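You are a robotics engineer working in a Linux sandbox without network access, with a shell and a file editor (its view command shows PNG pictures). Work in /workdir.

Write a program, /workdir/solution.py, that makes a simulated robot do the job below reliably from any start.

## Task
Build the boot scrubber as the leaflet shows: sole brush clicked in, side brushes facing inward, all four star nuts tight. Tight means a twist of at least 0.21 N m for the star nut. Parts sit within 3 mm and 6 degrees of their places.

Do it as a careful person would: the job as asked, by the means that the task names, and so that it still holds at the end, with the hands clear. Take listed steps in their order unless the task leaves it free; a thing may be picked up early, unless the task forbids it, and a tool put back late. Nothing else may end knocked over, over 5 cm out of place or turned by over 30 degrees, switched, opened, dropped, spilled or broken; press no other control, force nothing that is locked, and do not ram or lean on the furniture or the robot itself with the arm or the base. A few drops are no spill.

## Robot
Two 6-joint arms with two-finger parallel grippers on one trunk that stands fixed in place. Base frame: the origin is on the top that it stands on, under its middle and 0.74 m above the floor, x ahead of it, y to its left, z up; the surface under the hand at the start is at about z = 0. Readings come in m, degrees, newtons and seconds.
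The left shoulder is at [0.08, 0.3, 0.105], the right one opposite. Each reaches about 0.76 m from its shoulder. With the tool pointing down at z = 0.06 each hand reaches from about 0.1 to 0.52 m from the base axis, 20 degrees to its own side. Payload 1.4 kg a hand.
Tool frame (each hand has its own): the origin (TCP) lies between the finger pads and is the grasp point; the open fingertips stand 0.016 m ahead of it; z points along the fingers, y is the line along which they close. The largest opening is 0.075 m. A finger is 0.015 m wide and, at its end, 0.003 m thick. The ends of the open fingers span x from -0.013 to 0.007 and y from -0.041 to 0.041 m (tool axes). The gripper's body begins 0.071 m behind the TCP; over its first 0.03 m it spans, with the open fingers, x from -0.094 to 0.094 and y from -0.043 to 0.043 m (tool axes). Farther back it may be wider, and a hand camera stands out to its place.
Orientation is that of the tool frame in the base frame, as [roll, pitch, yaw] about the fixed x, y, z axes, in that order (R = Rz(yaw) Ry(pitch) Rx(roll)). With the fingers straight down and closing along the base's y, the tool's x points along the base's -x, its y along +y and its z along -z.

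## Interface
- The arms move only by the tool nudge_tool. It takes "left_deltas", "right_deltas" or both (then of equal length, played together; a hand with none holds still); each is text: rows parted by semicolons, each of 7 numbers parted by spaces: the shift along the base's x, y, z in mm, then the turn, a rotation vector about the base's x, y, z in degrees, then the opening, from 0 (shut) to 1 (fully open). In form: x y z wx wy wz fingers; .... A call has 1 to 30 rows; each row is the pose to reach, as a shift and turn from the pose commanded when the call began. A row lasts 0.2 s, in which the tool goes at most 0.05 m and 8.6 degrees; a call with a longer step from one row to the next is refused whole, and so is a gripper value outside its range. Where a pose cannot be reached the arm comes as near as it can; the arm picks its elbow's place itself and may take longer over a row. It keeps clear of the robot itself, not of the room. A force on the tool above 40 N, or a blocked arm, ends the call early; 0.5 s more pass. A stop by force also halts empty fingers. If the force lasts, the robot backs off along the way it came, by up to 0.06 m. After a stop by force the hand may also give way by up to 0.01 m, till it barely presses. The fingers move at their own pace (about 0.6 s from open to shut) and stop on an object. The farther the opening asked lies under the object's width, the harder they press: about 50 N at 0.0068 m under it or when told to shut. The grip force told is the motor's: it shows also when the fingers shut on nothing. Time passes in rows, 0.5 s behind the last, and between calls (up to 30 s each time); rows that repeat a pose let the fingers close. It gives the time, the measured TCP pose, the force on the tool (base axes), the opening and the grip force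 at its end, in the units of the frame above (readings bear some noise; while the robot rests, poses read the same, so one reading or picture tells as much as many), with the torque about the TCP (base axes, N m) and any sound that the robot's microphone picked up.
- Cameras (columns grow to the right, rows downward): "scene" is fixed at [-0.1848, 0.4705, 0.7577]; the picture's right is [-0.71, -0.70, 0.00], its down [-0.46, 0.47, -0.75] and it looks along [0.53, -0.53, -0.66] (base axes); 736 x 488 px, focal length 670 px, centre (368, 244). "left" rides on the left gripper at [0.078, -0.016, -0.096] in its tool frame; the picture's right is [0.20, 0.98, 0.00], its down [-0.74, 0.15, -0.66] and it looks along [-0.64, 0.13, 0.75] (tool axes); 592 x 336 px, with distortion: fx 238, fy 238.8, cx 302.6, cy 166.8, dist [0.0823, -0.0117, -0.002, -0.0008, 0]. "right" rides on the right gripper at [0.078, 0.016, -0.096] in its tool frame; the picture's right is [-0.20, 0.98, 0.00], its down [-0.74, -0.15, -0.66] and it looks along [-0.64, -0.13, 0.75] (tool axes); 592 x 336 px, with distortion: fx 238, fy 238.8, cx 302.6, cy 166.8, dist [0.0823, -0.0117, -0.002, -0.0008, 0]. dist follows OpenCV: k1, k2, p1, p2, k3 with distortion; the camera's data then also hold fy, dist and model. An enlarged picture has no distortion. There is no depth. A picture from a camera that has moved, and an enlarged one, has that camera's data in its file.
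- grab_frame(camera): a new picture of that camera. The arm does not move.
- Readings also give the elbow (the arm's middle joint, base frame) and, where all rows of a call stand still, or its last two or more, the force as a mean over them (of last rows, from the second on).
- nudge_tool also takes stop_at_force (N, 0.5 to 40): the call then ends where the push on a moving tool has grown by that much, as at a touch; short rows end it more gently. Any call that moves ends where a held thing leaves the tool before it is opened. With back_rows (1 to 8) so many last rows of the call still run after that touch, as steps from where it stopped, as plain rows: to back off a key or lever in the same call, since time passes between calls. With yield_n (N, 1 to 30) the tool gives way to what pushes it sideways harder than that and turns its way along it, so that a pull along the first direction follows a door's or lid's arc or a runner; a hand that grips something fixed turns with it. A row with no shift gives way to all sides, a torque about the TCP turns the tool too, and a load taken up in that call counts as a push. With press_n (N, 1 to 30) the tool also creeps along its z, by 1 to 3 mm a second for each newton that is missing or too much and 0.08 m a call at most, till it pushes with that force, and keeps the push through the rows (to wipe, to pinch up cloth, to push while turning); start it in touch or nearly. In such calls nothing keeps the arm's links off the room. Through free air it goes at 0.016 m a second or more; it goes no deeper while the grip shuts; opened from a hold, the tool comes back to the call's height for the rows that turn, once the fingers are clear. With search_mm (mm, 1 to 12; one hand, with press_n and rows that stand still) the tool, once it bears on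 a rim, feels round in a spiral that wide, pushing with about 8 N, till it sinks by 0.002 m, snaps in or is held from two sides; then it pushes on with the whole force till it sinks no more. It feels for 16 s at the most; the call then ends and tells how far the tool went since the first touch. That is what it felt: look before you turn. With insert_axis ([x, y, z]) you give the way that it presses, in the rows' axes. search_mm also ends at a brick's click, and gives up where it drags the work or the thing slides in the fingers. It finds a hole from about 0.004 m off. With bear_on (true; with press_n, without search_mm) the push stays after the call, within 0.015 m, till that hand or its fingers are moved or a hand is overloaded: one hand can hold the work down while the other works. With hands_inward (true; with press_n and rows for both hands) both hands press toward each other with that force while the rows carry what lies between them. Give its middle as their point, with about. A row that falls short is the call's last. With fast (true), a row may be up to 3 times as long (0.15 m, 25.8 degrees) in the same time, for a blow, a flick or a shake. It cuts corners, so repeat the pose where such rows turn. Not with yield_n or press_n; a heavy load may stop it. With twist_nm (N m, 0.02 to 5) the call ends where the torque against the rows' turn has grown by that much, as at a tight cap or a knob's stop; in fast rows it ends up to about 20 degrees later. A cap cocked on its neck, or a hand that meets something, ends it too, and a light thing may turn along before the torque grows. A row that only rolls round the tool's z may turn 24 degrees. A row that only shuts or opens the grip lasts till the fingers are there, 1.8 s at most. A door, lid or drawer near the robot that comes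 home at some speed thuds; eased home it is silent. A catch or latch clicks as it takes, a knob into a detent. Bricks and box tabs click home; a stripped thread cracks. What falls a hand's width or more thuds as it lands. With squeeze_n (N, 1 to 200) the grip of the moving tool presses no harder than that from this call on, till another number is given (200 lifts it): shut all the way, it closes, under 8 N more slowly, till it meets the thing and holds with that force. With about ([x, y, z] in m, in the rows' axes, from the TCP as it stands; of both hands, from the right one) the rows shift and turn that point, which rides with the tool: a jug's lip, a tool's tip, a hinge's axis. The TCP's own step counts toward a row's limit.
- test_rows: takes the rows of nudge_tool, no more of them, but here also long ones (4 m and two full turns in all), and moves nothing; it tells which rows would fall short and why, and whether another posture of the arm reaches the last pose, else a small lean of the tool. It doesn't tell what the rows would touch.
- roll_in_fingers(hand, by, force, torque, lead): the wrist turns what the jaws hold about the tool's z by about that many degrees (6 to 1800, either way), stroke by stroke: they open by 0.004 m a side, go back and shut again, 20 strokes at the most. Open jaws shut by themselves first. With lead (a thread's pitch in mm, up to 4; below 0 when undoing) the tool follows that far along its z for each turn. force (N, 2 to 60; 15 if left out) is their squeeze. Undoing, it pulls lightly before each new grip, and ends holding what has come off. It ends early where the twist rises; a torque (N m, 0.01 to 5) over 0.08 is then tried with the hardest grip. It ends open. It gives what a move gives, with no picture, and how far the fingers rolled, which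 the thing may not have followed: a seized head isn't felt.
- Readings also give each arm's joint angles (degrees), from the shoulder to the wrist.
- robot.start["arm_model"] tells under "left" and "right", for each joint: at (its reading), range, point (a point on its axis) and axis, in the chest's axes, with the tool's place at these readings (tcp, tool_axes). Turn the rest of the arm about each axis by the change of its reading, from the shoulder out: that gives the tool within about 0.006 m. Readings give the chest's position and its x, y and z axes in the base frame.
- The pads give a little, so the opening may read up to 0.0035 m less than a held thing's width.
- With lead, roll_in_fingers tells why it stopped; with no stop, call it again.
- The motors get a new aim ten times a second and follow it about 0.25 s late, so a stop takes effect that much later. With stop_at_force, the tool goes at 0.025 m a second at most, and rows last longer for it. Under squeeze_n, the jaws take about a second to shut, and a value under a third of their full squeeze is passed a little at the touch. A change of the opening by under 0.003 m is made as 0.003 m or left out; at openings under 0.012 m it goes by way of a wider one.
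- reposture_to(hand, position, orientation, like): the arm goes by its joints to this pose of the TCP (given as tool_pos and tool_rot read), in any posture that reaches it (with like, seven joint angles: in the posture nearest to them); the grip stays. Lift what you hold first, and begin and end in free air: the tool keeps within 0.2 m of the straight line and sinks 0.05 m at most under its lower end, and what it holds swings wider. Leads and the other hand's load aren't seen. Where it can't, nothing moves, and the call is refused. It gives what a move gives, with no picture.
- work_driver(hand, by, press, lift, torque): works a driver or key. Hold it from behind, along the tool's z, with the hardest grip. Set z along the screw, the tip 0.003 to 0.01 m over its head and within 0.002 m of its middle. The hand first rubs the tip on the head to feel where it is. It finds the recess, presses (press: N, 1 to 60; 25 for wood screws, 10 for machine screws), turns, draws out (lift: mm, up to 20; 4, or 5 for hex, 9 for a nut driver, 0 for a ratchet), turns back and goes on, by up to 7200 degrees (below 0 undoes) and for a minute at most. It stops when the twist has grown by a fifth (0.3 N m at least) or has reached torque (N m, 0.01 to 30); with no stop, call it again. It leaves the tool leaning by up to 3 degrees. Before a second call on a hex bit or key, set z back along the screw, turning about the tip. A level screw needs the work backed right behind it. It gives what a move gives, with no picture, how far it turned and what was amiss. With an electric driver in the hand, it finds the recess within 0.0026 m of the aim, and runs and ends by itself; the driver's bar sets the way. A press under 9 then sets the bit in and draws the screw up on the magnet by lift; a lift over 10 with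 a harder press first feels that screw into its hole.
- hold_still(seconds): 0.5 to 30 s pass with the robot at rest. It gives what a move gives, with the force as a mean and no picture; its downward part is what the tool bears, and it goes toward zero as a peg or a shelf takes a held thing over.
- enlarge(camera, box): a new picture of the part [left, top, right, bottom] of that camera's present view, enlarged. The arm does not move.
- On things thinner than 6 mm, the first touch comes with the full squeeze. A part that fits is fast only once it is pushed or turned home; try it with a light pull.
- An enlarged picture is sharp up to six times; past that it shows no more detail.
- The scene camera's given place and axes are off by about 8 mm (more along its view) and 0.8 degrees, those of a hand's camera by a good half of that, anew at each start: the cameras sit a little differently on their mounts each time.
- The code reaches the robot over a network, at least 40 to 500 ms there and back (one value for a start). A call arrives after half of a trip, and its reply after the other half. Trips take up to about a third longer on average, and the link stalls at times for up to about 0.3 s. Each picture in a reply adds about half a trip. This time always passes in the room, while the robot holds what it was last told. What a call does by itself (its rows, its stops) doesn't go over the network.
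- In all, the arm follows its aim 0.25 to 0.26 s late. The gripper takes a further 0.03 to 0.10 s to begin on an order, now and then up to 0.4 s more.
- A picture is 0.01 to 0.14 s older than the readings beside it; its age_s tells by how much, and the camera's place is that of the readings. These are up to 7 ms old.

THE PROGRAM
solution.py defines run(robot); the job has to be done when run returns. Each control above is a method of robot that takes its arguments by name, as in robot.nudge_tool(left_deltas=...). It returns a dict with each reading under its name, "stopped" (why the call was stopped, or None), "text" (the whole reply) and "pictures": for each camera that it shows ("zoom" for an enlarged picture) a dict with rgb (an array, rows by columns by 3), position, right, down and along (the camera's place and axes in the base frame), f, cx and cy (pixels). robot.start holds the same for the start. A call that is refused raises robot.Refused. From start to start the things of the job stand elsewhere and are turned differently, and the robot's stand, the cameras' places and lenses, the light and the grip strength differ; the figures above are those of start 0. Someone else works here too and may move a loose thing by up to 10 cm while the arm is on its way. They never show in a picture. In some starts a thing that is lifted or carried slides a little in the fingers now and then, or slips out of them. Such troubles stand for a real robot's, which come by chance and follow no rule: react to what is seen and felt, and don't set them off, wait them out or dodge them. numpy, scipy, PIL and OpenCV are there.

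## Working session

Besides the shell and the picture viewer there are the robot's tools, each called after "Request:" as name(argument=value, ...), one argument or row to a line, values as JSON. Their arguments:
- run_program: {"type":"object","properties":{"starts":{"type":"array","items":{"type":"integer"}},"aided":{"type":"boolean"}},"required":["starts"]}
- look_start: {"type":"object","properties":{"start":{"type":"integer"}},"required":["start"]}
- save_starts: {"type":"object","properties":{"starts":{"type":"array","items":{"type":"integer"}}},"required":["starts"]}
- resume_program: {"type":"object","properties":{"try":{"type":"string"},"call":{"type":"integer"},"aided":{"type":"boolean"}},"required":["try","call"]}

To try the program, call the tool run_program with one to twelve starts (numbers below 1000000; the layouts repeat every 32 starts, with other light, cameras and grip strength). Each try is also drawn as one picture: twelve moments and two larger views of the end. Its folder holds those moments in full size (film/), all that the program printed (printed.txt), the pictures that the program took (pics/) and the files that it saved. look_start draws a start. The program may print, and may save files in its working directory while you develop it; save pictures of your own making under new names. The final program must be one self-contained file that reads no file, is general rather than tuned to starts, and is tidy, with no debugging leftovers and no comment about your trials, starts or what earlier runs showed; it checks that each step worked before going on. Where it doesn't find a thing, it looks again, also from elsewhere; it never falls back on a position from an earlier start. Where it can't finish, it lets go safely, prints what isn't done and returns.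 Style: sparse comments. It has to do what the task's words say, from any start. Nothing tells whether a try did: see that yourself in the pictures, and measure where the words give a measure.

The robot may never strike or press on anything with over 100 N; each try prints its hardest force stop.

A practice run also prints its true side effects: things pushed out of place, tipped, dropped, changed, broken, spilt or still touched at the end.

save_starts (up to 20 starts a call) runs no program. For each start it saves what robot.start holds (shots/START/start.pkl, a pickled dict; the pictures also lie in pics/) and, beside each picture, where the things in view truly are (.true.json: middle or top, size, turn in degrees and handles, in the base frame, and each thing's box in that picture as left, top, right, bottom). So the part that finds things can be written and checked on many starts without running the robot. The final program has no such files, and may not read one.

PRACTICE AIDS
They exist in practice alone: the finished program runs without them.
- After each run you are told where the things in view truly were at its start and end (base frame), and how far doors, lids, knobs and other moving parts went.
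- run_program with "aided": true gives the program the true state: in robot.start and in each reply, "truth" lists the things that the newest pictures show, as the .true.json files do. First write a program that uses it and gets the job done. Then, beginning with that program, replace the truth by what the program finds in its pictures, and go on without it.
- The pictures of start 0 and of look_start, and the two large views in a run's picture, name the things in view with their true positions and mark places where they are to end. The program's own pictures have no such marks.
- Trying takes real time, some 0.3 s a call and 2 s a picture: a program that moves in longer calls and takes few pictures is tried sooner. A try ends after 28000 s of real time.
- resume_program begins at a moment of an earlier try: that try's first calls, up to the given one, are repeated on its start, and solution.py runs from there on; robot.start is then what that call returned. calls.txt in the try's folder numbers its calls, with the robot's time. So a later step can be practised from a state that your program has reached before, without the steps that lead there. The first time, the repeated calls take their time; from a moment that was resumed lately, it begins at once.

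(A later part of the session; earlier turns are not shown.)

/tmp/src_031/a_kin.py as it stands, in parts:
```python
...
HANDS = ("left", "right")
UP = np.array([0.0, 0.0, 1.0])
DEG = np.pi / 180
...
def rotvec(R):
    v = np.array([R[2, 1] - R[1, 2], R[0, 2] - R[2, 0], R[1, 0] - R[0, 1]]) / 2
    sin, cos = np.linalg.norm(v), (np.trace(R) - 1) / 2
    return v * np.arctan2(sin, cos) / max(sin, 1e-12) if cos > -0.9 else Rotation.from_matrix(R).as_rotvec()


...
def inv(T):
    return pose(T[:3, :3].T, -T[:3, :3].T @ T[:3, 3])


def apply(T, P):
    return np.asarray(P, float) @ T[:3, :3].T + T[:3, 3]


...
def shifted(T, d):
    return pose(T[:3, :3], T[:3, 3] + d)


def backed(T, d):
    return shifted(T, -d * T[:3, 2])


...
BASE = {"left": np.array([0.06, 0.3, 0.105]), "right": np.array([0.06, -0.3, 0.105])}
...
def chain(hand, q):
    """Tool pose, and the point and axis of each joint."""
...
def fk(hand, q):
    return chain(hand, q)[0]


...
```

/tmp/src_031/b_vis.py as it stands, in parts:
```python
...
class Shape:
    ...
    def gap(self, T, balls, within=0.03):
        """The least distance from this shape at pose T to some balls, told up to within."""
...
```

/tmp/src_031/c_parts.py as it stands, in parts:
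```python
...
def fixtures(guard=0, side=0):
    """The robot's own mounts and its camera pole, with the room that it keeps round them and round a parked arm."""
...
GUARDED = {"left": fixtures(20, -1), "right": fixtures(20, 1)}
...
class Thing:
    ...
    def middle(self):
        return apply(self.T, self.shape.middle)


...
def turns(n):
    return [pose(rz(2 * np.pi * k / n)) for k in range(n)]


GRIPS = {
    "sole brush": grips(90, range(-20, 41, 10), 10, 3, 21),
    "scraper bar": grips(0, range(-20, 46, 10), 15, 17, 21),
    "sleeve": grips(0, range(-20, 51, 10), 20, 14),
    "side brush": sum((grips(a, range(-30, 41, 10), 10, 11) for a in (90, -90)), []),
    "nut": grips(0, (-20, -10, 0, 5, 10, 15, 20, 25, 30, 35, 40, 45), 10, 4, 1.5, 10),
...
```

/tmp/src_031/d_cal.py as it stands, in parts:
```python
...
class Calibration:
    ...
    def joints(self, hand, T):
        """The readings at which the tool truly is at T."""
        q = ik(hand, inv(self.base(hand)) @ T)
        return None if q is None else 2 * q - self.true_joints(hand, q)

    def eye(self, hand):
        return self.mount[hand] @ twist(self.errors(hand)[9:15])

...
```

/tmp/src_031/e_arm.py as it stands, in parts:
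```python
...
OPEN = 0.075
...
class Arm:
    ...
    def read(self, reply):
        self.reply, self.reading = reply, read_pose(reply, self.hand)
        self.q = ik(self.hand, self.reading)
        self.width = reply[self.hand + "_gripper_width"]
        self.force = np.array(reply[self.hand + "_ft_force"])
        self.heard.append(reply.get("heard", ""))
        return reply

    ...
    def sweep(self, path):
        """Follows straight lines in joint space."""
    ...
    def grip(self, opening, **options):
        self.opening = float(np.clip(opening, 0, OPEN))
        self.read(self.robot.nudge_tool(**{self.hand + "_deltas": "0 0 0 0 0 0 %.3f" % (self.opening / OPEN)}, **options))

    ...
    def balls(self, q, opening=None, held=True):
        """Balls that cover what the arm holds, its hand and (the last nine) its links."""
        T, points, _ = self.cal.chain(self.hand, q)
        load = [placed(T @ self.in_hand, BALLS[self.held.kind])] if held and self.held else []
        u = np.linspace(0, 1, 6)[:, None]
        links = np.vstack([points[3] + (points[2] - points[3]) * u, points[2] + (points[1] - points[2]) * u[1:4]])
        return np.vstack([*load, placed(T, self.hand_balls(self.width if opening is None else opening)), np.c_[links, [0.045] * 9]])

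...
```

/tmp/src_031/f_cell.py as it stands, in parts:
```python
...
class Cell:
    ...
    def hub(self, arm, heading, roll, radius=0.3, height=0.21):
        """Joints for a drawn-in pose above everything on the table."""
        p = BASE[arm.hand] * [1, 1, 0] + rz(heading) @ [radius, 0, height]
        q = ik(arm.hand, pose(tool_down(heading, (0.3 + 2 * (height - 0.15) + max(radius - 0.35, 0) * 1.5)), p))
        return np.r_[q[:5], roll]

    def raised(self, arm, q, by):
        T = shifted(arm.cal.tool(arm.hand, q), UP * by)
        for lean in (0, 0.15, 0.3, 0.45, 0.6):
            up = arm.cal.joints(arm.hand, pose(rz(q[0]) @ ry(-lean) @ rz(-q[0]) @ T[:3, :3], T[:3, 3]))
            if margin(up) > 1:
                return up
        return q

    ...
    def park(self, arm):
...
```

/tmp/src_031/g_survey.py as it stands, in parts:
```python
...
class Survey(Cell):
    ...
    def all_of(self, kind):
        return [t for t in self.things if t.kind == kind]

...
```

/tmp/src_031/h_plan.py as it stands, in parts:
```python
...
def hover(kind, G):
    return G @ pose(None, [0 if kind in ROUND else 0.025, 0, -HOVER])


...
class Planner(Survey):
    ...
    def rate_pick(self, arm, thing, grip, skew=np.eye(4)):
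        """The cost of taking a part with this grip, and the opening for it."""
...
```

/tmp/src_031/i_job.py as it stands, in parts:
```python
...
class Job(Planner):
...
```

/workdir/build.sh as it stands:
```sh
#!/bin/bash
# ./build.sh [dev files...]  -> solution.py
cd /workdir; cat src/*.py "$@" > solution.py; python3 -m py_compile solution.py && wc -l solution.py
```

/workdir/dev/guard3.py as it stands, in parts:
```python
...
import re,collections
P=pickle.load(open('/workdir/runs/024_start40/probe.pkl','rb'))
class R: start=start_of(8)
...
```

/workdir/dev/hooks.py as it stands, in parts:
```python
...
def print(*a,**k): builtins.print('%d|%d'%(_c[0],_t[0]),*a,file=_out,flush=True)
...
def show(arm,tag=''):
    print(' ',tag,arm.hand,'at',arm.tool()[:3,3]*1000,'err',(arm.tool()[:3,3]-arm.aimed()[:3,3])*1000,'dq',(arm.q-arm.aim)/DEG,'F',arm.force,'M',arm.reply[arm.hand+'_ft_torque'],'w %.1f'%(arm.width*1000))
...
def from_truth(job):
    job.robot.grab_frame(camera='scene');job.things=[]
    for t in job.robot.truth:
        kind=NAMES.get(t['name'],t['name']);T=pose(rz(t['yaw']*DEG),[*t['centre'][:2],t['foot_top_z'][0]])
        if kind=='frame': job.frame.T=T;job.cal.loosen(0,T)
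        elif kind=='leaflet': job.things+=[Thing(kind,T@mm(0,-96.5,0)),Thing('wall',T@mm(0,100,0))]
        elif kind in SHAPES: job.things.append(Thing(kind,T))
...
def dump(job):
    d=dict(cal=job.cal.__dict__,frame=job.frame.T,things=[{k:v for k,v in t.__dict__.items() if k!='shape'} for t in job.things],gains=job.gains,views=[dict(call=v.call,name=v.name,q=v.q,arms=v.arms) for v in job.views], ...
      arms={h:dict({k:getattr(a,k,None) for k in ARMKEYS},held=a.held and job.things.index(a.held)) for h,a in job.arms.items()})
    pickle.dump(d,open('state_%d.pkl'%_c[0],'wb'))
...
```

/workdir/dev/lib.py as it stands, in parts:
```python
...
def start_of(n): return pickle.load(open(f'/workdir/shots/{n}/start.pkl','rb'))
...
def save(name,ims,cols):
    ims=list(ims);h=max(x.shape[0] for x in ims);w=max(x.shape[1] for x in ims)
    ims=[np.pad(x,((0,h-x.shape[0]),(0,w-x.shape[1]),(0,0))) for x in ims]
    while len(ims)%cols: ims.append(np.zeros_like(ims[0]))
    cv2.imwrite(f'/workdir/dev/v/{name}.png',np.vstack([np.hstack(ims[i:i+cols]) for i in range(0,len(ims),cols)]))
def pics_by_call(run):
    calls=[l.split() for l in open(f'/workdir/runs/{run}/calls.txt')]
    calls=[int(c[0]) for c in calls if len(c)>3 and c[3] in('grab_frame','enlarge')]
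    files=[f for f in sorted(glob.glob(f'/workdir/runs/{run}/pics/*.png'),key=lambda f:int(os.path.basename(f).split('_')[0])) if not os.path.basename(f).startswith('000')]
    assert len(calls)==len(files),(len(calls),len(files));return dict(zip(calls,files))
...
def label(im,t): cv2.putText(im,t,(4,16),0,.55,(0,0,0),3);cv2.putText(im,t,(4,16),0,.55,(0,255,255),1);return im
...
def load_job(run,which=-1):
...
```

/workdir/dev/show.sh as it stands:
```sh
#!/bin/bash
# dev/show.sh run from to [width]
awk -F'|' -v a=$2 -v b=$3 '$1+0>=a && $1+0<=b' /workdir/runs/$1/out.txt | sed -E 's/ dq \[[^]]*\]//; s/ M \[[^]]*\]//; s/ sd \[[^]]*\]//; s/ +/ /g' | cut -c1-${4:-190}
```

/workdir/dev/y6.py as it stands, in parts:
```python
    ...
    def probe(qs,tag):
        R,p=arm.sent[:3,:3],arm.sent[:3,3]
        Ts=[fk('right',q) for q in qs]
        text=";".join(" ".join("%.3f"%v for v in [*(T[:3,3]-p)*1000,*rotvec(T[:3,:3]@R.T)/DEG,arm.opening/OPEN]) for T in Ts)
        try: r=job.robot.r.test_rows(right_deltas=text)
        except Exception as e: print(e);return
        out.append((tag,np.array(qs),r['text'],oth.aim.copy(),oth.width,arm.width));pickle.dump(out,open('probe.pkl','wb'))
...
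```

```bash
cd /workdir && dev/show.sh 031_start171 528 597 | grep -v "frame scene\|cover"; echo; dev/show.sh 031_start190 296 390 | grep -v "frame scene\|cover"
```

```text
528|1165 settle right at [ 410.63 -120.15 63.35] err [ 0.01 1.1 -0.01] F [ 1.1 0. -0.2] w 54.4
529|1165 thing nut sup 0.67 127 x [ 0.08 -0.5 0.55 0.46 -0.13 0.14]
530|1168 glide right at [ 418.73 -130.23 22.68] err [1.26 1.12 2.24] F [-0.6 -0.4 0.4] w 54.4
531|1170 grip right at [ 418.63 -130.23 22.58] err [1.16 1.12 2.13] F [-0.2 0.5 0.4] w 28.8
532|1172 glide right at [ 417.97 -130.15 47.5 ] err [ 0.5 1.21 -2.94] F [ 1.5 1.4 -0.4] w 28.8
533|1172 held sup 0.72 107 views 1 x [-0.02 -1.03 -0.2 0.47 0.1 0.13] cpu 0.7
533|1172 STEP deliver cpu 169
534|1175 ! stopped stopped in row 6 (right hand): the held thing left the tool; the commanded pose is now the measured one
534|1175 get_clear right 0
539|1185 TROUBLE stopped in row 6 (right hand): the held thing left the tool; the commanded pose is now the measured one
540|1186 grip right at [ 403.05 -149. 190.84] err [0. 0. 0.08] F [-0.3 -0.5 -0.4] w 0.0
541|1187 grip right at [ 402.64 -149.17 192.96] err [-0.41 -0.17 2.2 ] F [-1.3 -0.3 -2.2] w 14.0
541|1187 get_clear right 1
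542|1189 glide right at [ 376.78 -120.01 190.98] err [2.01 0.71 0.21] F [0.9 0.7 0.7] w 14.0
543|1189 STEP survey_again (array([ 0.41, -0.15, 0.18]),)
571|1233 ADOPT nut 1 0.52(393,-69,@0) 0.32(385,-87,@0) 0.21(185,-248,@0) 0.19(211,-110,@0) 0.18(298,726,@0) 0.14(208,-184,@0)
580|1252 EXAMINE nut 0.57 [392.74 -67.29 8.4 ] tilt 179 cpu 6.5
580|1252 ADOPT nut 0.53 0.57(393,-67,@179)
580|1252 STEP fetch cpu 182
580|1252 PLAN nut [392.74 -67.29 8.4 ] tilt 180 seat 3 None cpu 2.5
580|1252 DETOUR nut None False cpu 0.2
582|1269 grip right at [393.76 -67.01 83.3 ] err [0.27 0.3 7.15] F [ 0.5 0.7 -0.4] w 54.0
583|1269 thing board sup 0.77 263 x [ 0.39 -0.77 0.28 0.07 0.06 -0.31]
584|1269 thing nut sup 0.52 74 x [ 0.35 -0.53 -0.09 -0.27 -0.44 -0.53]
585|1270 grip right at [393.67 -67.11 83.22] err [0.18 0.2 7.07] F [0.5 1.2 0.1] w 54.0
588|1280 settle right at [393.02 -67.79 60.48] err [-0.18 0.01 -0.75] F [1.8 1.1 1.4] w 54.0
589|1280 thing nut sup 0.49 74 x [ 0.76 0.79 -0.01 -0.29 -0.47 -0.4 ]
590|1284 glide right at [392.87 -68.28 18.48] err [ 0.35 -1.33 2.25] F [-3.7 -2.1 0.3] w 54.0
591|1286 grip right at [392.67 -67.6 18.65] err [ 0.15 -0.65 2.42] F [-0.2 0. 2.2] w 28.0
592|1288 glide right at [392.74 -67.56 42.64] err [ 0.22 -0.61 -3.59] F [ 1.7 -0.3 -0.4] w 28.0
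593|1288 held sup 0.26 125 views 1 x [-0.45 -0.16 0.61 0. 0.16 1.26] cpu 0.7
593|1288 STEP deliver cpu 187
593|1288 STEP set_aside cpu 187
593|1288 DETOUR nut None False cpu 0.2
593|1288 STEP hand_over cpu 187
593|1288 STEP set_aside cpu 187
593|1288 DETOUR nut None False cpu 0.2
593|1288 TROUBLE the nut can't be brought to its place
594|1290 grip right at [392.64 -67.56 42.74] err [ 0.12 -0.61 -3.49] F [ 2.3 0.6 -0.3] w 28.0
594|1290 get_clear right 1
595|1293 glide right at [421.97 -67.06 77.45] err [ 1.17 -0.11 2.94] F [2.2 2. 0.6] w 28.0
596|1293 STEP deliver cpu 188
596|1293 STEP set_aside cpu 188
596|1293 DETOUR nut None False cpu 0.2
596|1293 STEP hand_over cpu 188
596|1293 STEP set_aside cpu 188
596|1293 DETOUR nut None False cpu 0.2
596|1293 TROUBLE the nut can't be brought to its place
597|1294 grip right at [421.77 -67.16 77.25] err [ 0.76 -0.22 2.73] F [-1. 0.5 0.7] w 28.0
597|1294 get_clear right 1

296|782 ! stopped stopped in row 6 (left hand): the held thing left the tool; the commanded pose is now the measured one
296|782 get_clear left 0
301|792 TROUBLE stopped in row 6 (left hand): the held thing left the tool; the commanded pose is now the measured one
302|793 grip left at [420.24 170.12 135.27] err [-0.1 0. -0. ] F [ 2. -1.2 0.4] w 0.0
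303|794 grip left at [420.34 170.52 135.18] err [ 0. 0.4 -0.09] F [ 1.3 -1.3 0.2] w 14.0
303|794 get_clear left 1
304|797 glide left at [409.21 161.24 170.95] err [-2.05 -1.01 -2.52] F [-0.6 1.2 -1.4] w 14.0
305|797 STEP survey_again (array([0.44, 0.18, 0.12]),)
334|853 ADOPT scraper bar 1 0.35(460,241,@0)
334|853 STRAYS scraper bar 0.77(489,181,10) 0.67(492,183,7) 0.38(245,221,41) 0.23(241,211,43) cpu 5.2
345|888 EXAMINE scraper bar 0.75 [490.9 182. 10.41] tilt 72 cpu 1.3
345|888 ADOPT scraper bar 0.4 0.75(491,182,@72)
345|888 STEP fetch cpu 235
345|888 PLAN scraper bar [490.9 182. 10.41] tilt 72 seat 0 None cpu 1.2
345|888 TROUBLE the scraper bar isn't where it was
346|888 STEP survey_again (array([0.49, 0.18, 0.01]),)
375|945 ADOPT scraper bar 1 0.32(462,247,@0)
375|945 STRAYS scraper bar 0.82(493,181,7) 0.72(490,176,11) 0.46(254,233,44) 0.40(256,208,35) cpu 5.7
387|979 EXAMINE scraper bar 0.77 [493.48 184.58 6.47] tilt 107 cpu 1.3
387|979 ADOPT scraper bar 0.4 0.77(493,185,@107)
387|979 STEP fetch cpu 248
387|979 PLAN scraper bar [493.48 184.58 6.47] tilt 107 seat 0 None cpu 1.3
387|979 TROUBLE the scraper bar isn't where it was
388|979 STEP survey_again (array([0.49, 0.18, 0.01]),)
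```

```bash
cd /workdir && cat dev/x5.py | head -40 | cut -c1-240; grep -l test_rows dev/*.py; grep -h -m3 "row" runs/020_*/out.txt | cut -c1-600
```

```text
def run(robot):
    R=Rob(robot);h='right'
    c=robot.start['pictures']['scene'];Rc=np.array([c['right'],c['down'],c['along']])
    def zoom(P,half):
        q=Rc@(np.array(P)-c['position']);u=np.array([c['cx'],c['cy']])+c['f']*q[:2]/q[2];hh=half*c['f']/q[2]
        R.call('enlarge',camera='scene',box=[int(max(0,u[0]-hh*1.5)),int(max(0,u[1]-hh)),int(min(736,u[0]+hh*1.5)),int(min(488,u[1]+hh))])
    R.joint('left',pose(rz(1.0)@tool_down(0,.4),[.2,.5,.2]))
    for roll,g in ((0,1),(90,1),(90,0),(0,0)):
        T=pose(tool_down(0,np.pi/2)@rz(np.radians(roll)),[.5,-.2,.3])
        R.joint(h,T,grip=g);R.line(h,T,hold=3);zoom(apply(T,[-.02,0,-.11]),.16)
        if roll==0: R.call('grab_frame',camera=h)
    R.joint('left',pose(rz(1.0)@tool_down(0,.4),[.2,.5,.2]),grip=.4);R.call('grab_frame',camera='left')
dev/y4.py
dev/y6.py
```

```bash
cd /workdir && cat dev/y6.py | cut -c1-260; ls runs | grep -E "^02[047]"; head -c 1500 runs/024_*/out.txt; ls runs/031_start171/o | tail -8; ls runs/031_start190/pics | tail -60 | tr '\n' ' '
```

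```text
def work(job):
    job.frame.T=mm(2000,0,0)
    for arm in job.arms.values(): job.park(arm);print(arm.aim/DEG)
    job.leash=1
    arm,oth=job.arms['right'],job.arms['left'];out=[];rng=np.random.default_rng(0)
    def probe(qs,tag):
        R,p=arm.sent[:3,:3],arm.sent[:3,3]
        Ts=[fk('right',q) for q in qs]
        text=";".join(" ".join("%.3f"%v for v in [*(T[:3,3]-p)*1000,*rotvec(T[:3,:3]@R.T)/DEG,arm.opening/OPEN]) for T in Ts)
        try: r=job.robot.r.test_rows(right_deltas=text)
        except Exception as e: print(e);return
        out.append((tag,np.array(qs),r['text'],oth.aim.copy(),oth.width,arm.width));pickle.dump(out,open('probe.pkl','wb'))
    job.travel(arm,job.hub(arm,1.0,0,.36,.2))
    for k in range(150):
        lean=rng.uniform(15,50)*DEG;z=rng.choice([.018,.03,.06,.1,.14,.2]);head=rng.uniform(-70,70)*DEG;a=rng.uniform(-1.5,-.6)
        qs=[ik('right',pose(tool_down(1.3+head,lean),np.r_[.06,.3,z]+r*rz(a)[:,0])) for r in np.linspace(.3,.08,28)]
        qs=[q for q in qs if margin(q)>1]
        if len(qs)>5: probe(qs,'base')
    job.park(arm)
    for lean0,roll0,w in ((30,0,.005),(50,0,.005),(50,90,.045),(20,45,.045)):
        oth.grip(w);arm.grip(w+.02)
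        G=pose(tool_down(-np.pi/2,lean0*DEG)@rz(roll0*DEG),[.25,.02,.19]);job.travel(oth,ik('left',G))
        for k in range(40):
            lean=rng.uniform(10,70)*DEG;head=rng.uniform(-50,50)*DEG;roll=rng.choice([0,0,90,-90,45])*DEG;d=unit([rng.uniform(-.5,.5),-1,rng.uniform(-.2,.7)])
            qs=[ik('right',pose(tool_down(np.pi/2+head,lean)@rz(roll),G[:3,3]+r*d)) for r in np.linspace(.15,.01,29)]
            qs=[q for q in qs if margin(q)>1]
            if len(qs)>5: probe(qs,'hand')
020_start5
024_start40
027_start0
1|3 [ 80.21 -10.39  92.89  72.29  -0.     0.  ]
2|7 [-80.21 -10.39  92.89  72.29   0.     0.  ]
5|71   grip left at [104.   564.03 217.54] err [-0.09 -1.27 -0.49] dq [-0.11  0.36 -0.35  0.7   0.18 -0.18] F [0.3 0.4 0.6] M [0.01, 0.02, -0.04] w 5.7
6|72   grip right at [ 106.2  -568.92  217.32] err [ 2.11 -3.62 -0.71] dq [ 0.48  0.3   0.07 -0.85 -0.29 -0.03] F [ 0.1 -1.1  0.6] M [-0.02, 0.01, 0.02] w 24.6
8|91   grip left at [248.18  26.12 190.13] err [0.09 5.29 0.64] dq [ 0.5  -0.54  0.29  0.66  0.15  0.13] F [0.2 0.8 0. ] M [0.05, 0.01, 0.03] w 5.7
9|92   grip right at [ 105.91 -568.32  216.82] err [ 1.82 -3.02 -1.21] dq [ 0.45  0.22  0.22 -0.83 -0.32  0.04] F [-0.5 -1.4  0. ] M [-0.01, -0.03, 0.0] w 24.6
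11|107   grip left at [248.56  21.29 187.86] err [ 0.61  0.51 -1.49] dq [-0.1   0.55 -0.55  0.81  0.43  0.38] F [ 1.  -0.5  0.7] M [0.04, 0.02, -0.01] w 44.7
12|108   grip right at [ 105.61 -567.22  216.52] err [ 1.52 -1.91 -1.5 ] dq [ 0.39  0.15  0.3  -0.64 -0.27  0.16] F [ 0.2 -0.6 -0.6] M [-0.03, 0.01, -0.01] w 64.6
14|124   grip left at [247.85  22.9  185.8 ] err [-0.18  2.12 -3.38] dq [ 0.22  0.29 -0.16  0.34 -0.43 -3.98] F [1.  0.5 0.8] M [-0.04, 0.05, -0.02] w 44.7
15|125   grip right at [ 105.6  -567.22  216.92] err [ 1.52 -1.92 -1.1 ] dq [ 0.39  0.09  0.28 -0.65 -0.27  0.16] F [0.5 0.2 0.1] M [0.0, 0.03, 0.03] w 64.6
16|128 CPU 4 s, 101 MB
583_board.jpg
584_nut.jpg
589_nut.jpg
593_held.jpg
596_frame.jpg
599_frame.jpg
602_frame.jpg
605_frame.jpg
508_left.json 508_left.png 509_zoom.json 509_zoom.png 511_left.json 511_left.png 512_zoom.json 512_zoom.png 516_right.json 516_right.png 517_zoom.json 517_zoom.png 518_zoom.json 518_zoom.png 521_zoom.json 521_zoom.png 522_zoom.json 522_zoom.png 523_zoom.json 523_zoom.png 524_zoom.json 524_zoom.png 525_zoom.json 525_zoom.png 526_zoom.json 526_zoom.png 527_zoom.json 527_zoom.png 528_zoom.json 528_zoom.png 529_zoom.json 529_zoom.png 531_left.json 531_left.png 533_left.json 533_left.png 536_left.json 536_left.png 538_left.json 538_left.png 541_right.json 541_right.png 543_right.json 543_right.png 545_right.json 545_right.png 547_right.json 547_right.png 550_left.json 550_left.png 551_zoom.json 551_zoom.png 554_right.json 554_right.png 555_zoom.json 555_zoom.png 559_left.json 559_left.png 560_zoom.json 560_zoom.png 
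```

```bash
cd /workdir && python3 - <<'EOF'
exec(open('/workdir/dev/lib.py').read())
ims=[]
p=pics_by_call('031_start171')
for c in (574,577,580,584,589,593):
    k=min(p,key=lambda k:abs(k-c));ims.append(label(cv2.imread(p[k]),'171 call %d'%k))
p=pics_by_call('031_start190')
for k in [k for k in p if 334<k<=345 and cv2.imread(p[k]) is not None][1::2]:
    ims.append(label(cv2.imread(p[k]),'190 call %d'%k))
save('a',[cv2.resize(i,(520,296)) for i in ims],3)
EOF
```

```text
(no output)
```

View /workdir/dev/v/a.png

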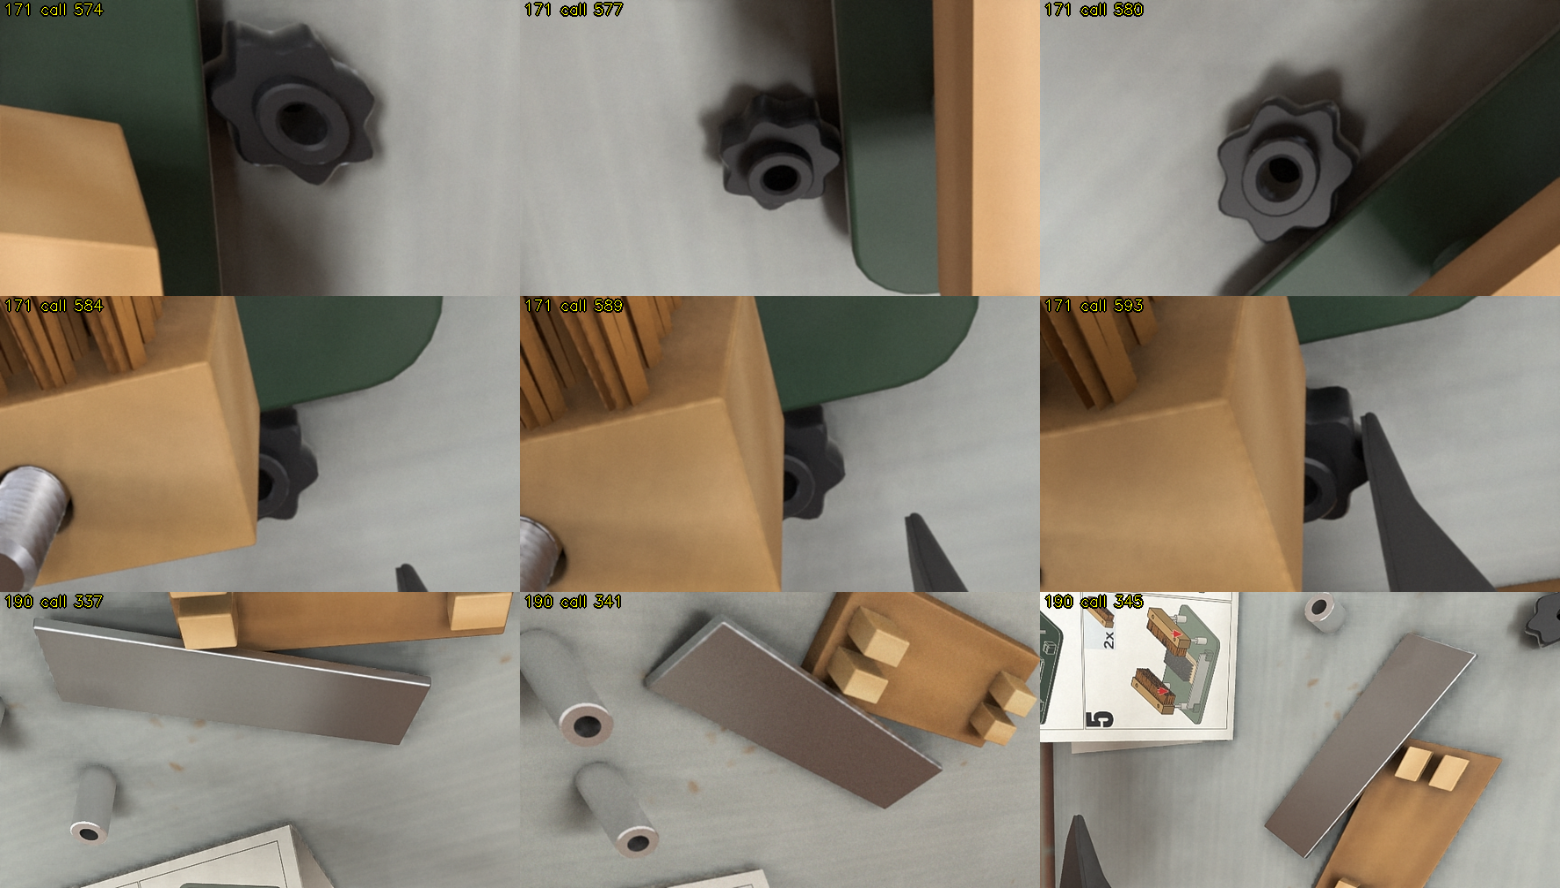

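```bash
cd /workdir
python3 - <<'EOF'
exec(open('/workdir/dev/lib.py').read())
d=pickle.load(open('runs/024_start40/probe.pkl','rb'))
for k in (0,1,2,30): print(d[k][0],len(d[k][1]),d[k][2][:420].replace('\n',' | '));print()
import re
for l in open('runs/031_start163/calls.txt'):
    if l.split()[0] in('641','663'): print(l[:300])
for c in (618,632,655,667,677,688):
    job=load_job('031_start163',c)
    print(c,[(h,np.round(a.aim/DEG)) for h,a in job.arms.items()])
EOF
grep -E "^(629|642|664|674|685)\|" runs/031_start163/out.txt | cut -c1-100
```

```text
base 23 right hand would fall short: row 1, 2, 3, 4, 5, 6, 7, 8, 9, 10, 11, 12, 13, 14, 15, 16, 17, 18, 19, 20, 21, 22, 23 (row 1: the arm would meet the robot's body; short by 0.046 m and 11.0 degrees; another posture of the arm reaches the last pose)

base 28 right hand would fall short: row 25, 26, 27, 28 (row 25: the arm would meet the robot's body; short by 0.007 m and 0.0 degrees; no clear posture reaches the last pose from here)

base 28 every row is in reach

base 28 right hand would fall short: row 23, 24, 25, 26, 27, 28 (row 23: the arm would meet the robot's body; short by 0.007 m and 0.0 degrees; no clear posture reaches the last pose from here)

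641 1491.7 s nudge_tool

663 1534.8 s nudge_tool

618 [('left', array([-70.,  -4., 100.,  82.,   9., -78.])), ('right', array([-80., -10.,  93.,  72.,   0.,   0.]))]
632 [('left', array([-70.,  47.,  58.,  78., -46.,  96.])), ('right', array([-80., -10.,  93.,  72.,   0.,   0.]))]
655 [('left', array([-85.,  15., 103.,  27.,  -2.,   3.])), ('right', array([-80., -10.,  93.,  72.,   0.,   0.]))]
667 [('left', array([ 80., -10.,  93.,  72.,   0.,   0.])), ('right', array([ 93., -29., 129.,  87., -19., 100.]))]
677 [('left', array([ 80., -10.,  93.,  72.,   0.,   0.])), ('right', array([ 80., -36., 130.,  83., -12.,  61.]))]
688 [('left', array([ 80., -10.,  93.,  72.,   0.,   0.])), ('right', array([  59.,  -27.,  129.,   88.,   14., -116.]))]
629|1464   grip left at [ 108.38 -166.66   18.29] err [-0.  -0.   0.1] dq [ 0.   -0.   -0.02  0.02  
642|1492   grip right at [ 113.92 -184.54   75.16] err [-0.11  0.01  0.  ] dq [ 0.04 -0.02  0.01 -0.
664|1535   grip right at [  68.28 -163.72   75.51] err [ 0.  -0.1 -0. ] dq [-0.   -0.03  0.01  0.01 
674|1545   grip right at [  79.25 -178.81   77.74] err [ 0.  -0.1 -0.1] dq [-0.01 -0.03  0.03 -0.01 
685|1563   grip right at [ 114.26 -176.37   64.38] err [0. 0. 0.] dq [0. 0. 0. 0. 0. 0.] F [0.9 0.5 
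```

```bash
cd /workdir && cat > dev/y10.py <<'EOF'

def work(job):
    from_truth(job);job.leash=1
    for arm in job.arms.values(): arm.sweep([job.hub(arm,arm.q[0],0,.24,.22)]);job.park(arm)
    nut=min(job.all_of('nut'),key=lambda t:t.middle()[0]);print(nut.middle())
    real=dict(GUARDED);GUARDED.update(left=fixtures(8,0),right=fixtures(8,0))
    ways=[]
    for arm in job.arms.values():
        for grip,cost in GRIPS['nut']:
            for S in turns(28):
                c,o=job.rate_pick(arm,nut,S@grip)
                if c<np.inf: ways.append((arm,nut.T@S@grip,o,c))
    GUARDED.update(real);print(len(ways));out=[]
    for k in job.rng.permutation(len(ways))[:170]:
        arm,G,o,c=ways[k];qs=[arm.joints(T) for T in (hover('nut',G),backed(G,.045),backed(G,.02),G,shifted(G,UP*.03)) if job.cal.joints(arm.hand,T) is not None]
        for mode in (0,1) if len(out)<30 else (1,):
            via=[arm.aim,job.hub(arm,qs[0][0],qs[0][5],.27,.22),job.raised(arm,qs[0],.1),qs[0]]
            path=[a+(b-a)*u for a,b in zip(via,via[1:]) for u in np.linspace(0,1,8)[1:]]*mode+qs
            R,p=arm.sent[:3,:3],arm.sent[:3,3]
            text=";".join(" ".join("%.3f"%v for v in [*(T[:3,3]-p)*1000,*rotvec(T[:3,:3]@R.T)/DEG,o/OPEN]) for T in [fk(arm.hand,q) for q in path])
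            try: r=job.robot.r.test_rows(**{arm.hand+'_deltas':text})
            except Exception as e: print(e);continue
            if not out: print(r)
            out.append((arm.hand,mode,qs,o,r['text']))
            print(arm.hand,mode,len(path),'gap',np.array([GUARDED[arm.hand].gap(np.eye(4),arm.balls(q,o)[:-3],.05) for q in qs])*1000,'open %.0f'%(o*1000),np.round(qs[3]/DEG),r['text'][:150])
    pickle.dump(out,open('probe.pkl','wb'))
EOF
./build.sh dev/hooks.py dev/y10.py
```

```text
2737 solution.py
```

Request:
run_program(
  starts=[163],
  aided=true,
)

```text
start 163: the program ran to its end; ended at 25 s after 182 calls; force stops 0; side effects: none; picture: runs/032_start163/film.png
truly, at the start (base frame, m): scrubber frame middle [0.243, 0.03, 0.058], turned -169.0 degrees; side brush middle [0.215, 0.371, 0.022], turned 137.0 degrees; side brush middle [0.332, -0.29, 0.022], turned -34.0 degrees; scraper bar middle [0.476, 0.201, 0.031], turned -103.0 degrees; spacer sleeve middle [0.447, -0.039, 0.019], turned 97.0 degrees; spacer sleeve middle [0.435, -0.097, 0.019], turned -145.0 degrees; spacer sleeve middle [0.375, -0.159, 0.019], turned 113.0 degrees; spacer sleeve middle [0.426, -0.168, 0.019], turned 121.0 degrees; sole brush middle [0.374, 0.337, 0.023], turned -4.0 degrees; star nut middle [0.552, 0.09, 0.009], turned -41.0 degrees; star nut middle [0.597, -0.151, 0.009], turned -101.0 degrees; star nut middle [0.426, 0.04, 0.009], turned 36.0 degrees; star nut middle [0.094, -0.173, 0.009], turned 29.0 degrees; slotted stand middle [0.476, 0.201, 0.013], turned -103.0 degrees; long peg board middle [0.5, -0.14, 0.01], turned -90.0 degrees; leaflet middle [0.697, 0.102, 0.133], turned -89.0 degrees
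truly, at the end (base frame, m): scrubber frame middle [0.243, 0.03, 0.058], turned -169.0 degrees; side brush middle [0.215, 0.371, 0.022], turned 137.0 degrees; side brush middle [0.332, -0.29, 0.022], turned -34.0 degrees; scraper bar middle [0.476, 0.201, 0.031], turned -103.0 degrees; spacer sleeve middle [0.447, -0.039, 0.019], turned 97.0 degrees; spacer sleeve middle [0.435, -0.097, 0.019], turned -145.0 degrees; spacer sleeve middle [0.375, -0.159, 0.019], turned 113.0 degrees; spacer sleeve middle [0.426, -0.168, 0.019], turned 121.0 degrees; sole brush middle [0.374, 0.337, 0.023], turned -4.0 degrees; star nut middle [0.552, 0.09, 0.009], turned -41.0 degrees; star nut middle [0.597, -0.151, 0.009], turned -101.0 degrees; star nut middle [0.426, 0.04, 0.009], turned 36.0 degrees; star nut middle [0.094, -0.173, 0.009], turned 29.0 degrees
```

```bash
cd /workdir && f=runs/032_start163/out.txt; sed -n 1,5p $f | cut -c1-400; grep -E " (left|right) [01] " $f | head -24 | cut -d' ' -f2- | sed -E 's/ +/ /g' | cut -c1-170; python3 - <<'EOF'
exec(open('/workdir/dev/lib.py').read())
import re
d=pickle.load(open('runs/032_start163/probe.pkl','rb'))
class R: start=start_of(3);Refused=KeyError
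job=Job(R)
for h in HANDS:
    rows=[]
    for hand,mode,qs,o,text in d:
        if hand==h and mode==1:
            g=min(GUARDED[h].gap(np.eye(4),job.arms[h].balls(q,o)[:-3],.05) for q in qs)*1000
            rows.append((g,'every row' in text))
    rows.sort();print(h,' '.join('%.0f%s'%(g,'+' if ok else 'x') for g,ok in rows))
EOF
```

```text
5|10 [ 0.09 -0.17  0.01]
5|10 162
5|10 {'stopped': None, 'text': 'left hand would fall short: row 1, 2, 3, 4, 5 (row 1: joint 4 at its end (1 is at the shoulder); short by 0.585 m and 91.0 degrees; no clear posture reaches the last pose from here; it does with the tool turned by [-12.0, -26.0, 9.0] degrees about the base axes)', 'left hand would fall short': 'row 1, 2, 3, 4, 5 (row 1: joint 4 at its end (1 is at the shoulder); sho
5|10 left 0 5 gap [ -4.9   -5.91  -7.6   -8.95 -13.85] open 40 [-81.  46.  62.  68. -26.  82.] left hand would fall short: row 1, 2, 3, 4, 5 (row 1: joint 4 at its end (1 is at the shoulder); short by 0.585 m and 91.0 degrees; no clear posture r
5|10 left 1 26 gap [ -4.9   -5.91  -7.6   -8.95 -13.85] open 40 [-81.  46.  62.  68. -26.  82.] left hand would fall short: row 6, 24, 25, 26 (row 6: joint 4 at its end (1 is at the shoulder); short by 0.083 m and 235.0 degrees; no clear posture 
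left 0 5 gap [ -4.9 -5.91 -7.6 -8.95 -13.85] open 40 [-81. 46. 62. 68. -26. 82.] left hand would fall short: row 1, 2, 3, 4, 5 (row 1: joint 4 at its end (1 is at the sho
left 1 26 gap [ -4.9 -5.91 -7.6 -8.95 -13.85] open 40 [-81. 46. 62. 68. -26. 82.] left hand would fall short: row 6, 24, 25, 26 (row 6: joint 4 at its end (1 is at the sh
right 0 5 gap [2.27 3.48 5.51 1.96 7.14] open 41 [ 76. -32. 150. 57. -14. 73.] right hand would fall short: row 1, 2, 3, 4, 5 (row 1: joint 4 at its end (1 is at the shou
right 1 26 gap [2.27 3.48 5.51 1.96 7.14] open 41 [ 76. -32. 150. 57. -14. 73.] right hand would fall short: row 23, 24, 25, 26 (row 23: the arm would meet the robot's bo
left 0 5 gap [-19.03 -18.64 -18. -16.11 -21.01] open 40 [-85. 48. 58. 70. -16. 78.] left hand would fall short: row 1, 2, 3, 4, 5 (row 1: joint 4 at its end (1 is at the 
left 1 26 gap [-19.03 -18.64 -18. -16.11 -21.01] open 40 [-85. 48. 58. 70. -16. 78.] left hand would fall short: row 6, 24, 25, 26 (row 6: joint 4 at its end (1 is at the
right 0 5 gap [-3.05 -3.2 -3.43 -3.63 -3.62] open 54 [ 72. -30. 149. 52. -4. 30.] right hand would fall short: row 1, 2, 3, 4, 5 (row 1: the arm would meet the robot's bo
right 1 26 gap [-3.05 -3.2 -3.43 -3.63 -3.62] open 54 [ 72. -30. 149. 52. -4. 30.] every row is in reach
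right 0 5 gap [-9.78 -9.33 -4.21 0.16 0.16] open 40 [ 90. -37. 153. 57. -23. 72.] right hand would fall short: row 1, 2, 3, 4, 5 (row 1: joint 4 at its end (1 is at the s
right 1 26 gap [-9.78 -9.33 -4.21 0.16 0.16] open 40 [ 90. -37. 153. 57. -23. 72.] right hand would fall short: row 7, 8, 9, 10, 11, 12, 13, 14, 15, 16, 17, 18, 19, 20, 2
right 0 5 gap [1.18 0.77 0.12 0.02 0.02] open 41 [ 86. -31. 150. 61. 6. -97.] right hand would fall short: row 1, 2, 3, 4, 5 (row 1: joint 4 at its end (1 is at the shoul
right 1 26 gap [1.18 0.77 0.12 0.02 0.02] open 41 [ 86. -31. 150. 61. 6. -97.] right hand would fall short: row 5, 23, 24, 25, 26 (row 5: joint 4 at its end (1 is at the 
left 0 5 gap [-11.99 -12.45 -13.23 -13.85 -18.75] open 47 [-87. 40. 73. 50. 12. -38.] left hand would fall short: row 1, 2, 3, 4, 5 (row 1: joint 4 at its end (1 is at th
left 1 26 gap [-11.99 -12.45 -13.23 -13.85 -18.75] open 47 [-87. 40. 73. 50. 12. -38.] left hand would fall short: row 23, 24, 25, 26 (row 23: the arm would meet the robo
left 0 5 gap [-20.91 -18.46 -14.38 -11.11 -16.01] open 40 [-91. 47. 61. 71. -1. 99.] left hand would fall short: row 1, 2, 3, 4, 5 (row 1: joint 4 at its end (1 is at the
left 1 26 gap [-20.91 -18.46 -14.38 -11.11 -16.01] open 40 [-91. 47. 61. 71. -1. 99.] left hand would fall short: row 5, 18, 19, 20, 21, 22, 23, 24, 25, 26 (row 5: joint 
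left 0 5 gap [50. 43.01 30.42 20.34 16.45] open 54 [-81. 25. 104. 15. -21. 25.] left hand would fall short: row 1, 2, 3, 4, 5 (row 1: joint 4 at its end (1 is at the shou
left 1 26 gap [50. 43.01 30.42 20.34 16.45] open 54 [-81. 25. 104. 15. -21. 25.] left hand would fall short: row 7 (row 7: joint 4 at its end (1 is at the shoulder); shor
right 0 5 gap [0.06 0.08 2.53 1.98 4.67] open 41 [ 83. -33. 150. 58. -19. 79.] right hand would fall short: row 1, 2, 3, 4, 5 (row 1: joint 4 at its end (1 is at the shou
right 1 26 gap [0.06 0.08 2.53 1.98 4.67] open 41 [ 83. -33. 150. 58. -19. 79.] right hand would fall short: row 7, 23, 24, 25, 26 (row 7: the arm would meet the robot's 
left 0 5 gap [-0.63 2.43 -0.33 0.53 -4.37] open 41 [-95. 38. 80. 47. 37. -68.] left hand would fall short: row 1, 2, 3, 4, 5 (row 1: joint 4 at its end (1 is at the shoul
left 1 26 gap [-0.63 2.43 -0.33 0.53 -4.37] open 41 [-95. 38. 80. 47. 37. -68.] left hand would fall short: row 7, 9, 10, 11, 12, 13, 14, 15, 16, 17, 18, 19, 20, 21, 22, 
right 0 5 gap [-0.27 0.17 0.9 1.48 1.48] open 46 [ 70. -30. 149. 63. -9. 105.] right hand would fall short: row 1, 2, 3, 4, 5 (row 1: joint 4 at its end (1 is at the shou
right 1 26 gap [-0.27 0.17 0.9 1.48 1.48] open 46 [ 70. -30. 149. 63. -9. 105.] right hand would fall short: row 23, 24, 25, 26 (row 23: the arm would meet the robot's bo
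left -25x -21x -21x -21x -20x -20x -20+ -19x -19x -19x -19x -18x -18x -18x -18x -18x -17x -17x -17x -16x -16x -15x -15x -14x -14x -14x -14x -13x -13x -13x -12x -12x -12x -11x -10x -10x -9x -9x -9x -8x -8x -7x -7x -6x -6x -6x -5x -4x -4x -3+ -3x -2x -2x -2x -1x -1+ 1x 1x 2x 4x 6+ 9x 14+ 16x 21+ 26+
right -10x -10x -10x -10x -10x -10x -10x -9x -8x -7+ -7x -7+ -6x -6x -4+ -4x -4+ -3+ -2+ -2x -2x -2x -1x -1x -1x -1x -1x -0x -0x -0x 0x 0x 0x 0x 0x 0x 0x 1x 1x 1x 1x 2x 2x 2x 2x 2x 2x 2x 2x 2x 2x 2x 2x 2x 2x 2x 2x 2x 2x 2x 2x 2x 2x 2+ 2x 2x 2x 2x 2+ 2+ 2x 2x 2x 2x 2x 2x 2x 2x 2+ 2x 3x 3x 3x 3x 3x 3x 3x 3x 3x 3x 3x 3x 3x 3x 3x 6+
```

```bash
cd /workdir && cat > dev/guard4.py <<'EOF'
exec(open('/workdir/dev/lib.py').read())
import re
class R: start=start_of(3);Refused=KeyError
job=Job(R)
d=pickle.load(open('runs/032_start163/probe.pkl','rb'));data=[]
for hand,mode,qs,o,text in d:
    if not mode or len(qs)<5: continue
    bad=[] if 'every row' in text else [int(x) for x in re.search(r'row ([\d, ]+)',text).group(1).replace(',',' ').split()]
    if 21 in bad or 22 in bad: continue
    for k,q in enumerate(qs[:4]):
        data.append((hand,q,o,22+k in bad))
        if 22+k in bad: break
print(len(data),sum(x[3] for x in data))
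def parts(h,q,o):
    B=job.arms[h].balls(q,o)[:-3];T,pts,_=job.cal.chain(h,q);out={}
    for name,y in (('own',BASE[h][1]),('other',-BASE[h][1])):
        r=np.linalg.norm(B[:,:2]-[.06,y],axis=1);g=np.hypot(np.maximum(r-.05,0),np.maximum(B[:,2]-.15,0))-B[:,3];k=g.argmin();out[name]=(g[k]*1000,apply(inv(T),B[k,:3])*1000,B[k,2]*1000)
    return out
for h in HANDS:
    rows=sorted([(parts(h,q,o)['own' if h=='right' else 'other'],bad,q,GUARDED[h].gap(np.eye(4),job.arms[h].balls(q,o)[:-3],.05)*1000) for hh,q,o,bad in data if hh==h],key=lambda r:r[3])
    print(h,' '.join('%.0f%s'%(r[3],'x' if r[1] else '+') for r in rows))
    for (g,at,z),bad,q,G in [r for r in rows if r[1]][-12:]: print('   x  model %.1f cyl %.1f'%(G,g),at.round(),'z %.0f'%z,np.round(q/DEG))
    for (g,at,z),bad,q,G in [r for r in rows if not r[1]][:5]: print('   +  model %.1f cyl %.1f'%(G,g),at.round(),'z %.0f'%z,np.round(q/DEG))
EOF
python3 dev/guard4.py
```

```text
328 87
left -19+ -19+ -18x -17+ -16+ -15x -15+ -15+ -15+ -14x -14+ -13x -13+ -13+ -13x -13x -12x -12+ -12+ -12+ -12+ -11x -11x -11+ -11+ -11x -11+ -10+ -10+ -10+ -10+ -9+ -9+ -9+ -9x -9x -9+ -9+ -8+ -8+ -8x -8+ -7x -7+ -6+ -6+ -5+ -5+ -5+ -5+ -5+ -4x -4+ -3+ -3+ -3+ -3+ -3+ -3x -3+ -2+ -2+ -2+ -2+ -2x -1x -1x -1+ -0+ -0+ 0+ 0x 0x 1x 1+ 1+ 2+ 2+ 3+ 3+ 3+ 3+ 4+ 4x 4x 4+ 4+ 5+ 5+ 7+ 7+ 8+ 8+ 8+ 9+ 9+ 9+ 9+ 10x 10+ 10+ 11+ 11+ 12+ 12+ 12+ 12+ 13+ 14+ 15+ 15+ 16+ 16+ 17+ 17+ 17+ 18+ 18+ 18+ 18+ 20+ 21+ 21+ 21+ 22+ 24+ 25+ 26+ 26+ 26+ 26+ 26+ 27+ 29+ 30+ 30+ 31+ 31+ 36+ 37+ 38+ 38+ 41+ 43+ 46+ 50+
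   x  model -7.2 cyl 16.9 [-82. -40. -56.] z 105 [-86.  33.  86.  35.  -1.   1.]
   x  model -4.3 cyl 21.7 [-76.  36. -80.] z 127 [-80.  46.  63.  67. -31.  83.]
   x  model -2.6 cyl 19.7 [-81. -40. -56.] z 101 [-85.  38.  77.  45.  -6.  13.]
   x  model -1.7 cyl 34.0 [-82. -40. -56.] z 113 [-86.  25. 101.  18.  -1.   0.]
   x  model -1.1 cyl 28.7 [-14.  36. -80.] z 140 [-95.  45.  57.  76.   9.  94.]
   x  model -1.0 cyl 27.3 [-81. -40. -56.] z 127 [-87.  26.  94.  30.   6. -12.]
   x  model 0.2 cyl 25.3 [-81. -40. -56.] z 109 [-86.  29.  94.  26.  -1.   1.]
   x  model 0.5 cyl 50.4 [ -7.  33. -56.] z 113 [-99.  37.  75.  63.  19. 104.]
   x  model 0.7 cyl 25.9 [-81.  33. -56.] z 113 [-78.  46.  64.  66. -36.  85.]
   x  model 4.1 cyl 30.3 [-81.  33. -56.] z 115 [-76.  47.  65.  66. -41.  87.]
   x  model 4.1 cyl 35.3 [-82.  33. -56.] z 116 [-74.  47.  65.  66. -46.  89.]
   x  model 9.8 cyl 39.1 [-14.  36. -80.] z 140 [-95.  39.  67.  70.   9. 108.]
   +  model -19.0 cyl 19.6 [-81.  33. -56.] z 153 [-83.  49.  44.  84. -16.  80.]
   +  model -18.6 cyl 15.2 [-76.  36. -80.] z 160 [-84.  48.  49.  80. -16.  80.]
   +  model -16.9 cyl 39.8 [  85.  -18. -104.] z 196 [-76.  47.  51.  81. -11. -92.]
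   +  model -15.7 cyl 10.4 [-81.  40. -56.] z 95 [-85.  43.  67.  56.  -8.  26.]
   +  model -15.3 cyl 32.0 [  85.  -18. -104.] z 183 [-81.  48.  46.  85.  -1. -97.]
right -8+ -7+ -7+ -6+ -5+ -4+ -4+ -4+ -4+ -4x -4+ -3+ -3+ -3+ -3+ -3+ -3+ -2+ -2+ -2+ -2+ -2+ -2+ -2+ -2+ -1x -1x -1+ -1x -1+ -1x -1+ -0+ -0+ -0+ 0+ 0x 0x 0x 0+ 0+ 1x 1+ 1x 1x 1+ 1x 1+ 1+ 1x 1x 1x 2+ 2+ 2+ 2+ 2+ 2x 2x 2+ 2+ 2+ 2+ 2+ 3+ 3x 3x 3x 3+ 3x 6+ 6+ 6+ 6x 6x 6x 6+ 6+ 6+ 7x 7+ 7+ 7x 7x 7x 7+ 7+ 7+ 7x 7x 7+ 7x 7x 7+ 7+ 7+ 7+ 7+ 8+ 8x 8+ 8x 8x 8+ 8x 8+ 8x 8+ 8x 8+ 8x 8x 8x 8+ 8x 9x 9+ 9+ 9+ 9+ 9+ 9x 9x 9+ 10+ 10x 10+ 10+ 11x 11+ 11+ 11+ 11x 11x 11x 13+ 14x 14+ 14x 15x 15+ 16x 16+ 16x 17+ 17+ 17x 17+ 17+ 17+ 18+ 18+ 18+ 18x 18+ 19x 19+ 19+ 19+ 20+ 20x 21+ 21+ 21x 21+ 21+ 22+ 23+ 24+ 27+ 29x 31+ 31x 34+ 37+ 38+ 39+ 41+ 43+ 45+ 45+ 50+
   x  model 13.7 cyl 39.4 [  85.   18. -104.] z 181 [100. -18. 135.  69.  -6. -45.]
   x  model 14.4 cyl 33.8 [-14. -36. -80.] z 145 [ 66. -29. 139.  67.  -3.  50.]
   x  model 14.6 cyl 34.8 [-14. -36. -80.] z 143 [ 59. -26. 139.  68.   1.  56.]
   x  model 15.8 cyl 35.9 [-14.  36. -80.] z 143 [ 90. -27. 138.  68.   1. -55.]
   x  model 16.2 cyl 33.8 [-14. -36. -80.] z 133 [ 30. -17. 140.  70.  16.  51.]
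   x  model 16.7 cyl 55.0 [ -7. -33. -56.] z 89 [ 43.  -6. 137.  64.  13.  38.]
   x  model 18.0 cyl 49.4 [  85.   17. -104.] z 189 [113. -12. 135.  70. -13. -43.]
   x  model 18.6 cyl 37.4 [-14. -36. -80.] z 140 [ 45. -21. 138.  69.   9.  54.]
   x  model 20.4 cyl 39.1 [-14.  36. -80.] z 140 [104. -21. 138.  69.  -7. -54.]
   x  model 20.8 cyl 42.1 [-14. -36. -80.] z 143 [ 61. -25. 138.  67.   1.  45.]
   x  model 28.6 cyl 48.5 [-14. -36. -80.] z 140 [ 49. -17. 136.  69.   8.  45.]
   x  model 30.6 cyl 48.9 [ -6. -33. -56.] z 113 [ 36. -11. 136.  70.  15.  43.]
   +  model -8.0 cyl 10.7 [-14. -36. -80.] z 156 [ 87. -46. 142.  69. -13.  43.]
   +  model -7.1 cyl 10.6 [  85.   17. -104.] z 137 [ 68.  -6. 138.  58.   3.  13.]
   +  model -6.9 cyl 10.8 [  85.   18. -104.] z 147 [ 83.   5. 132.  63.  -3. -10.]
   +  model -6.5 cyl 11.4 [  85.   17. -104.] z 147 [ 88.   3. 133.  62.  -5. -17.]
   +  model -4.9 cyl 13.6 [  85.   18. -104.] z 156 [ 67.  -7. 134.  63.   3.  12.]
```

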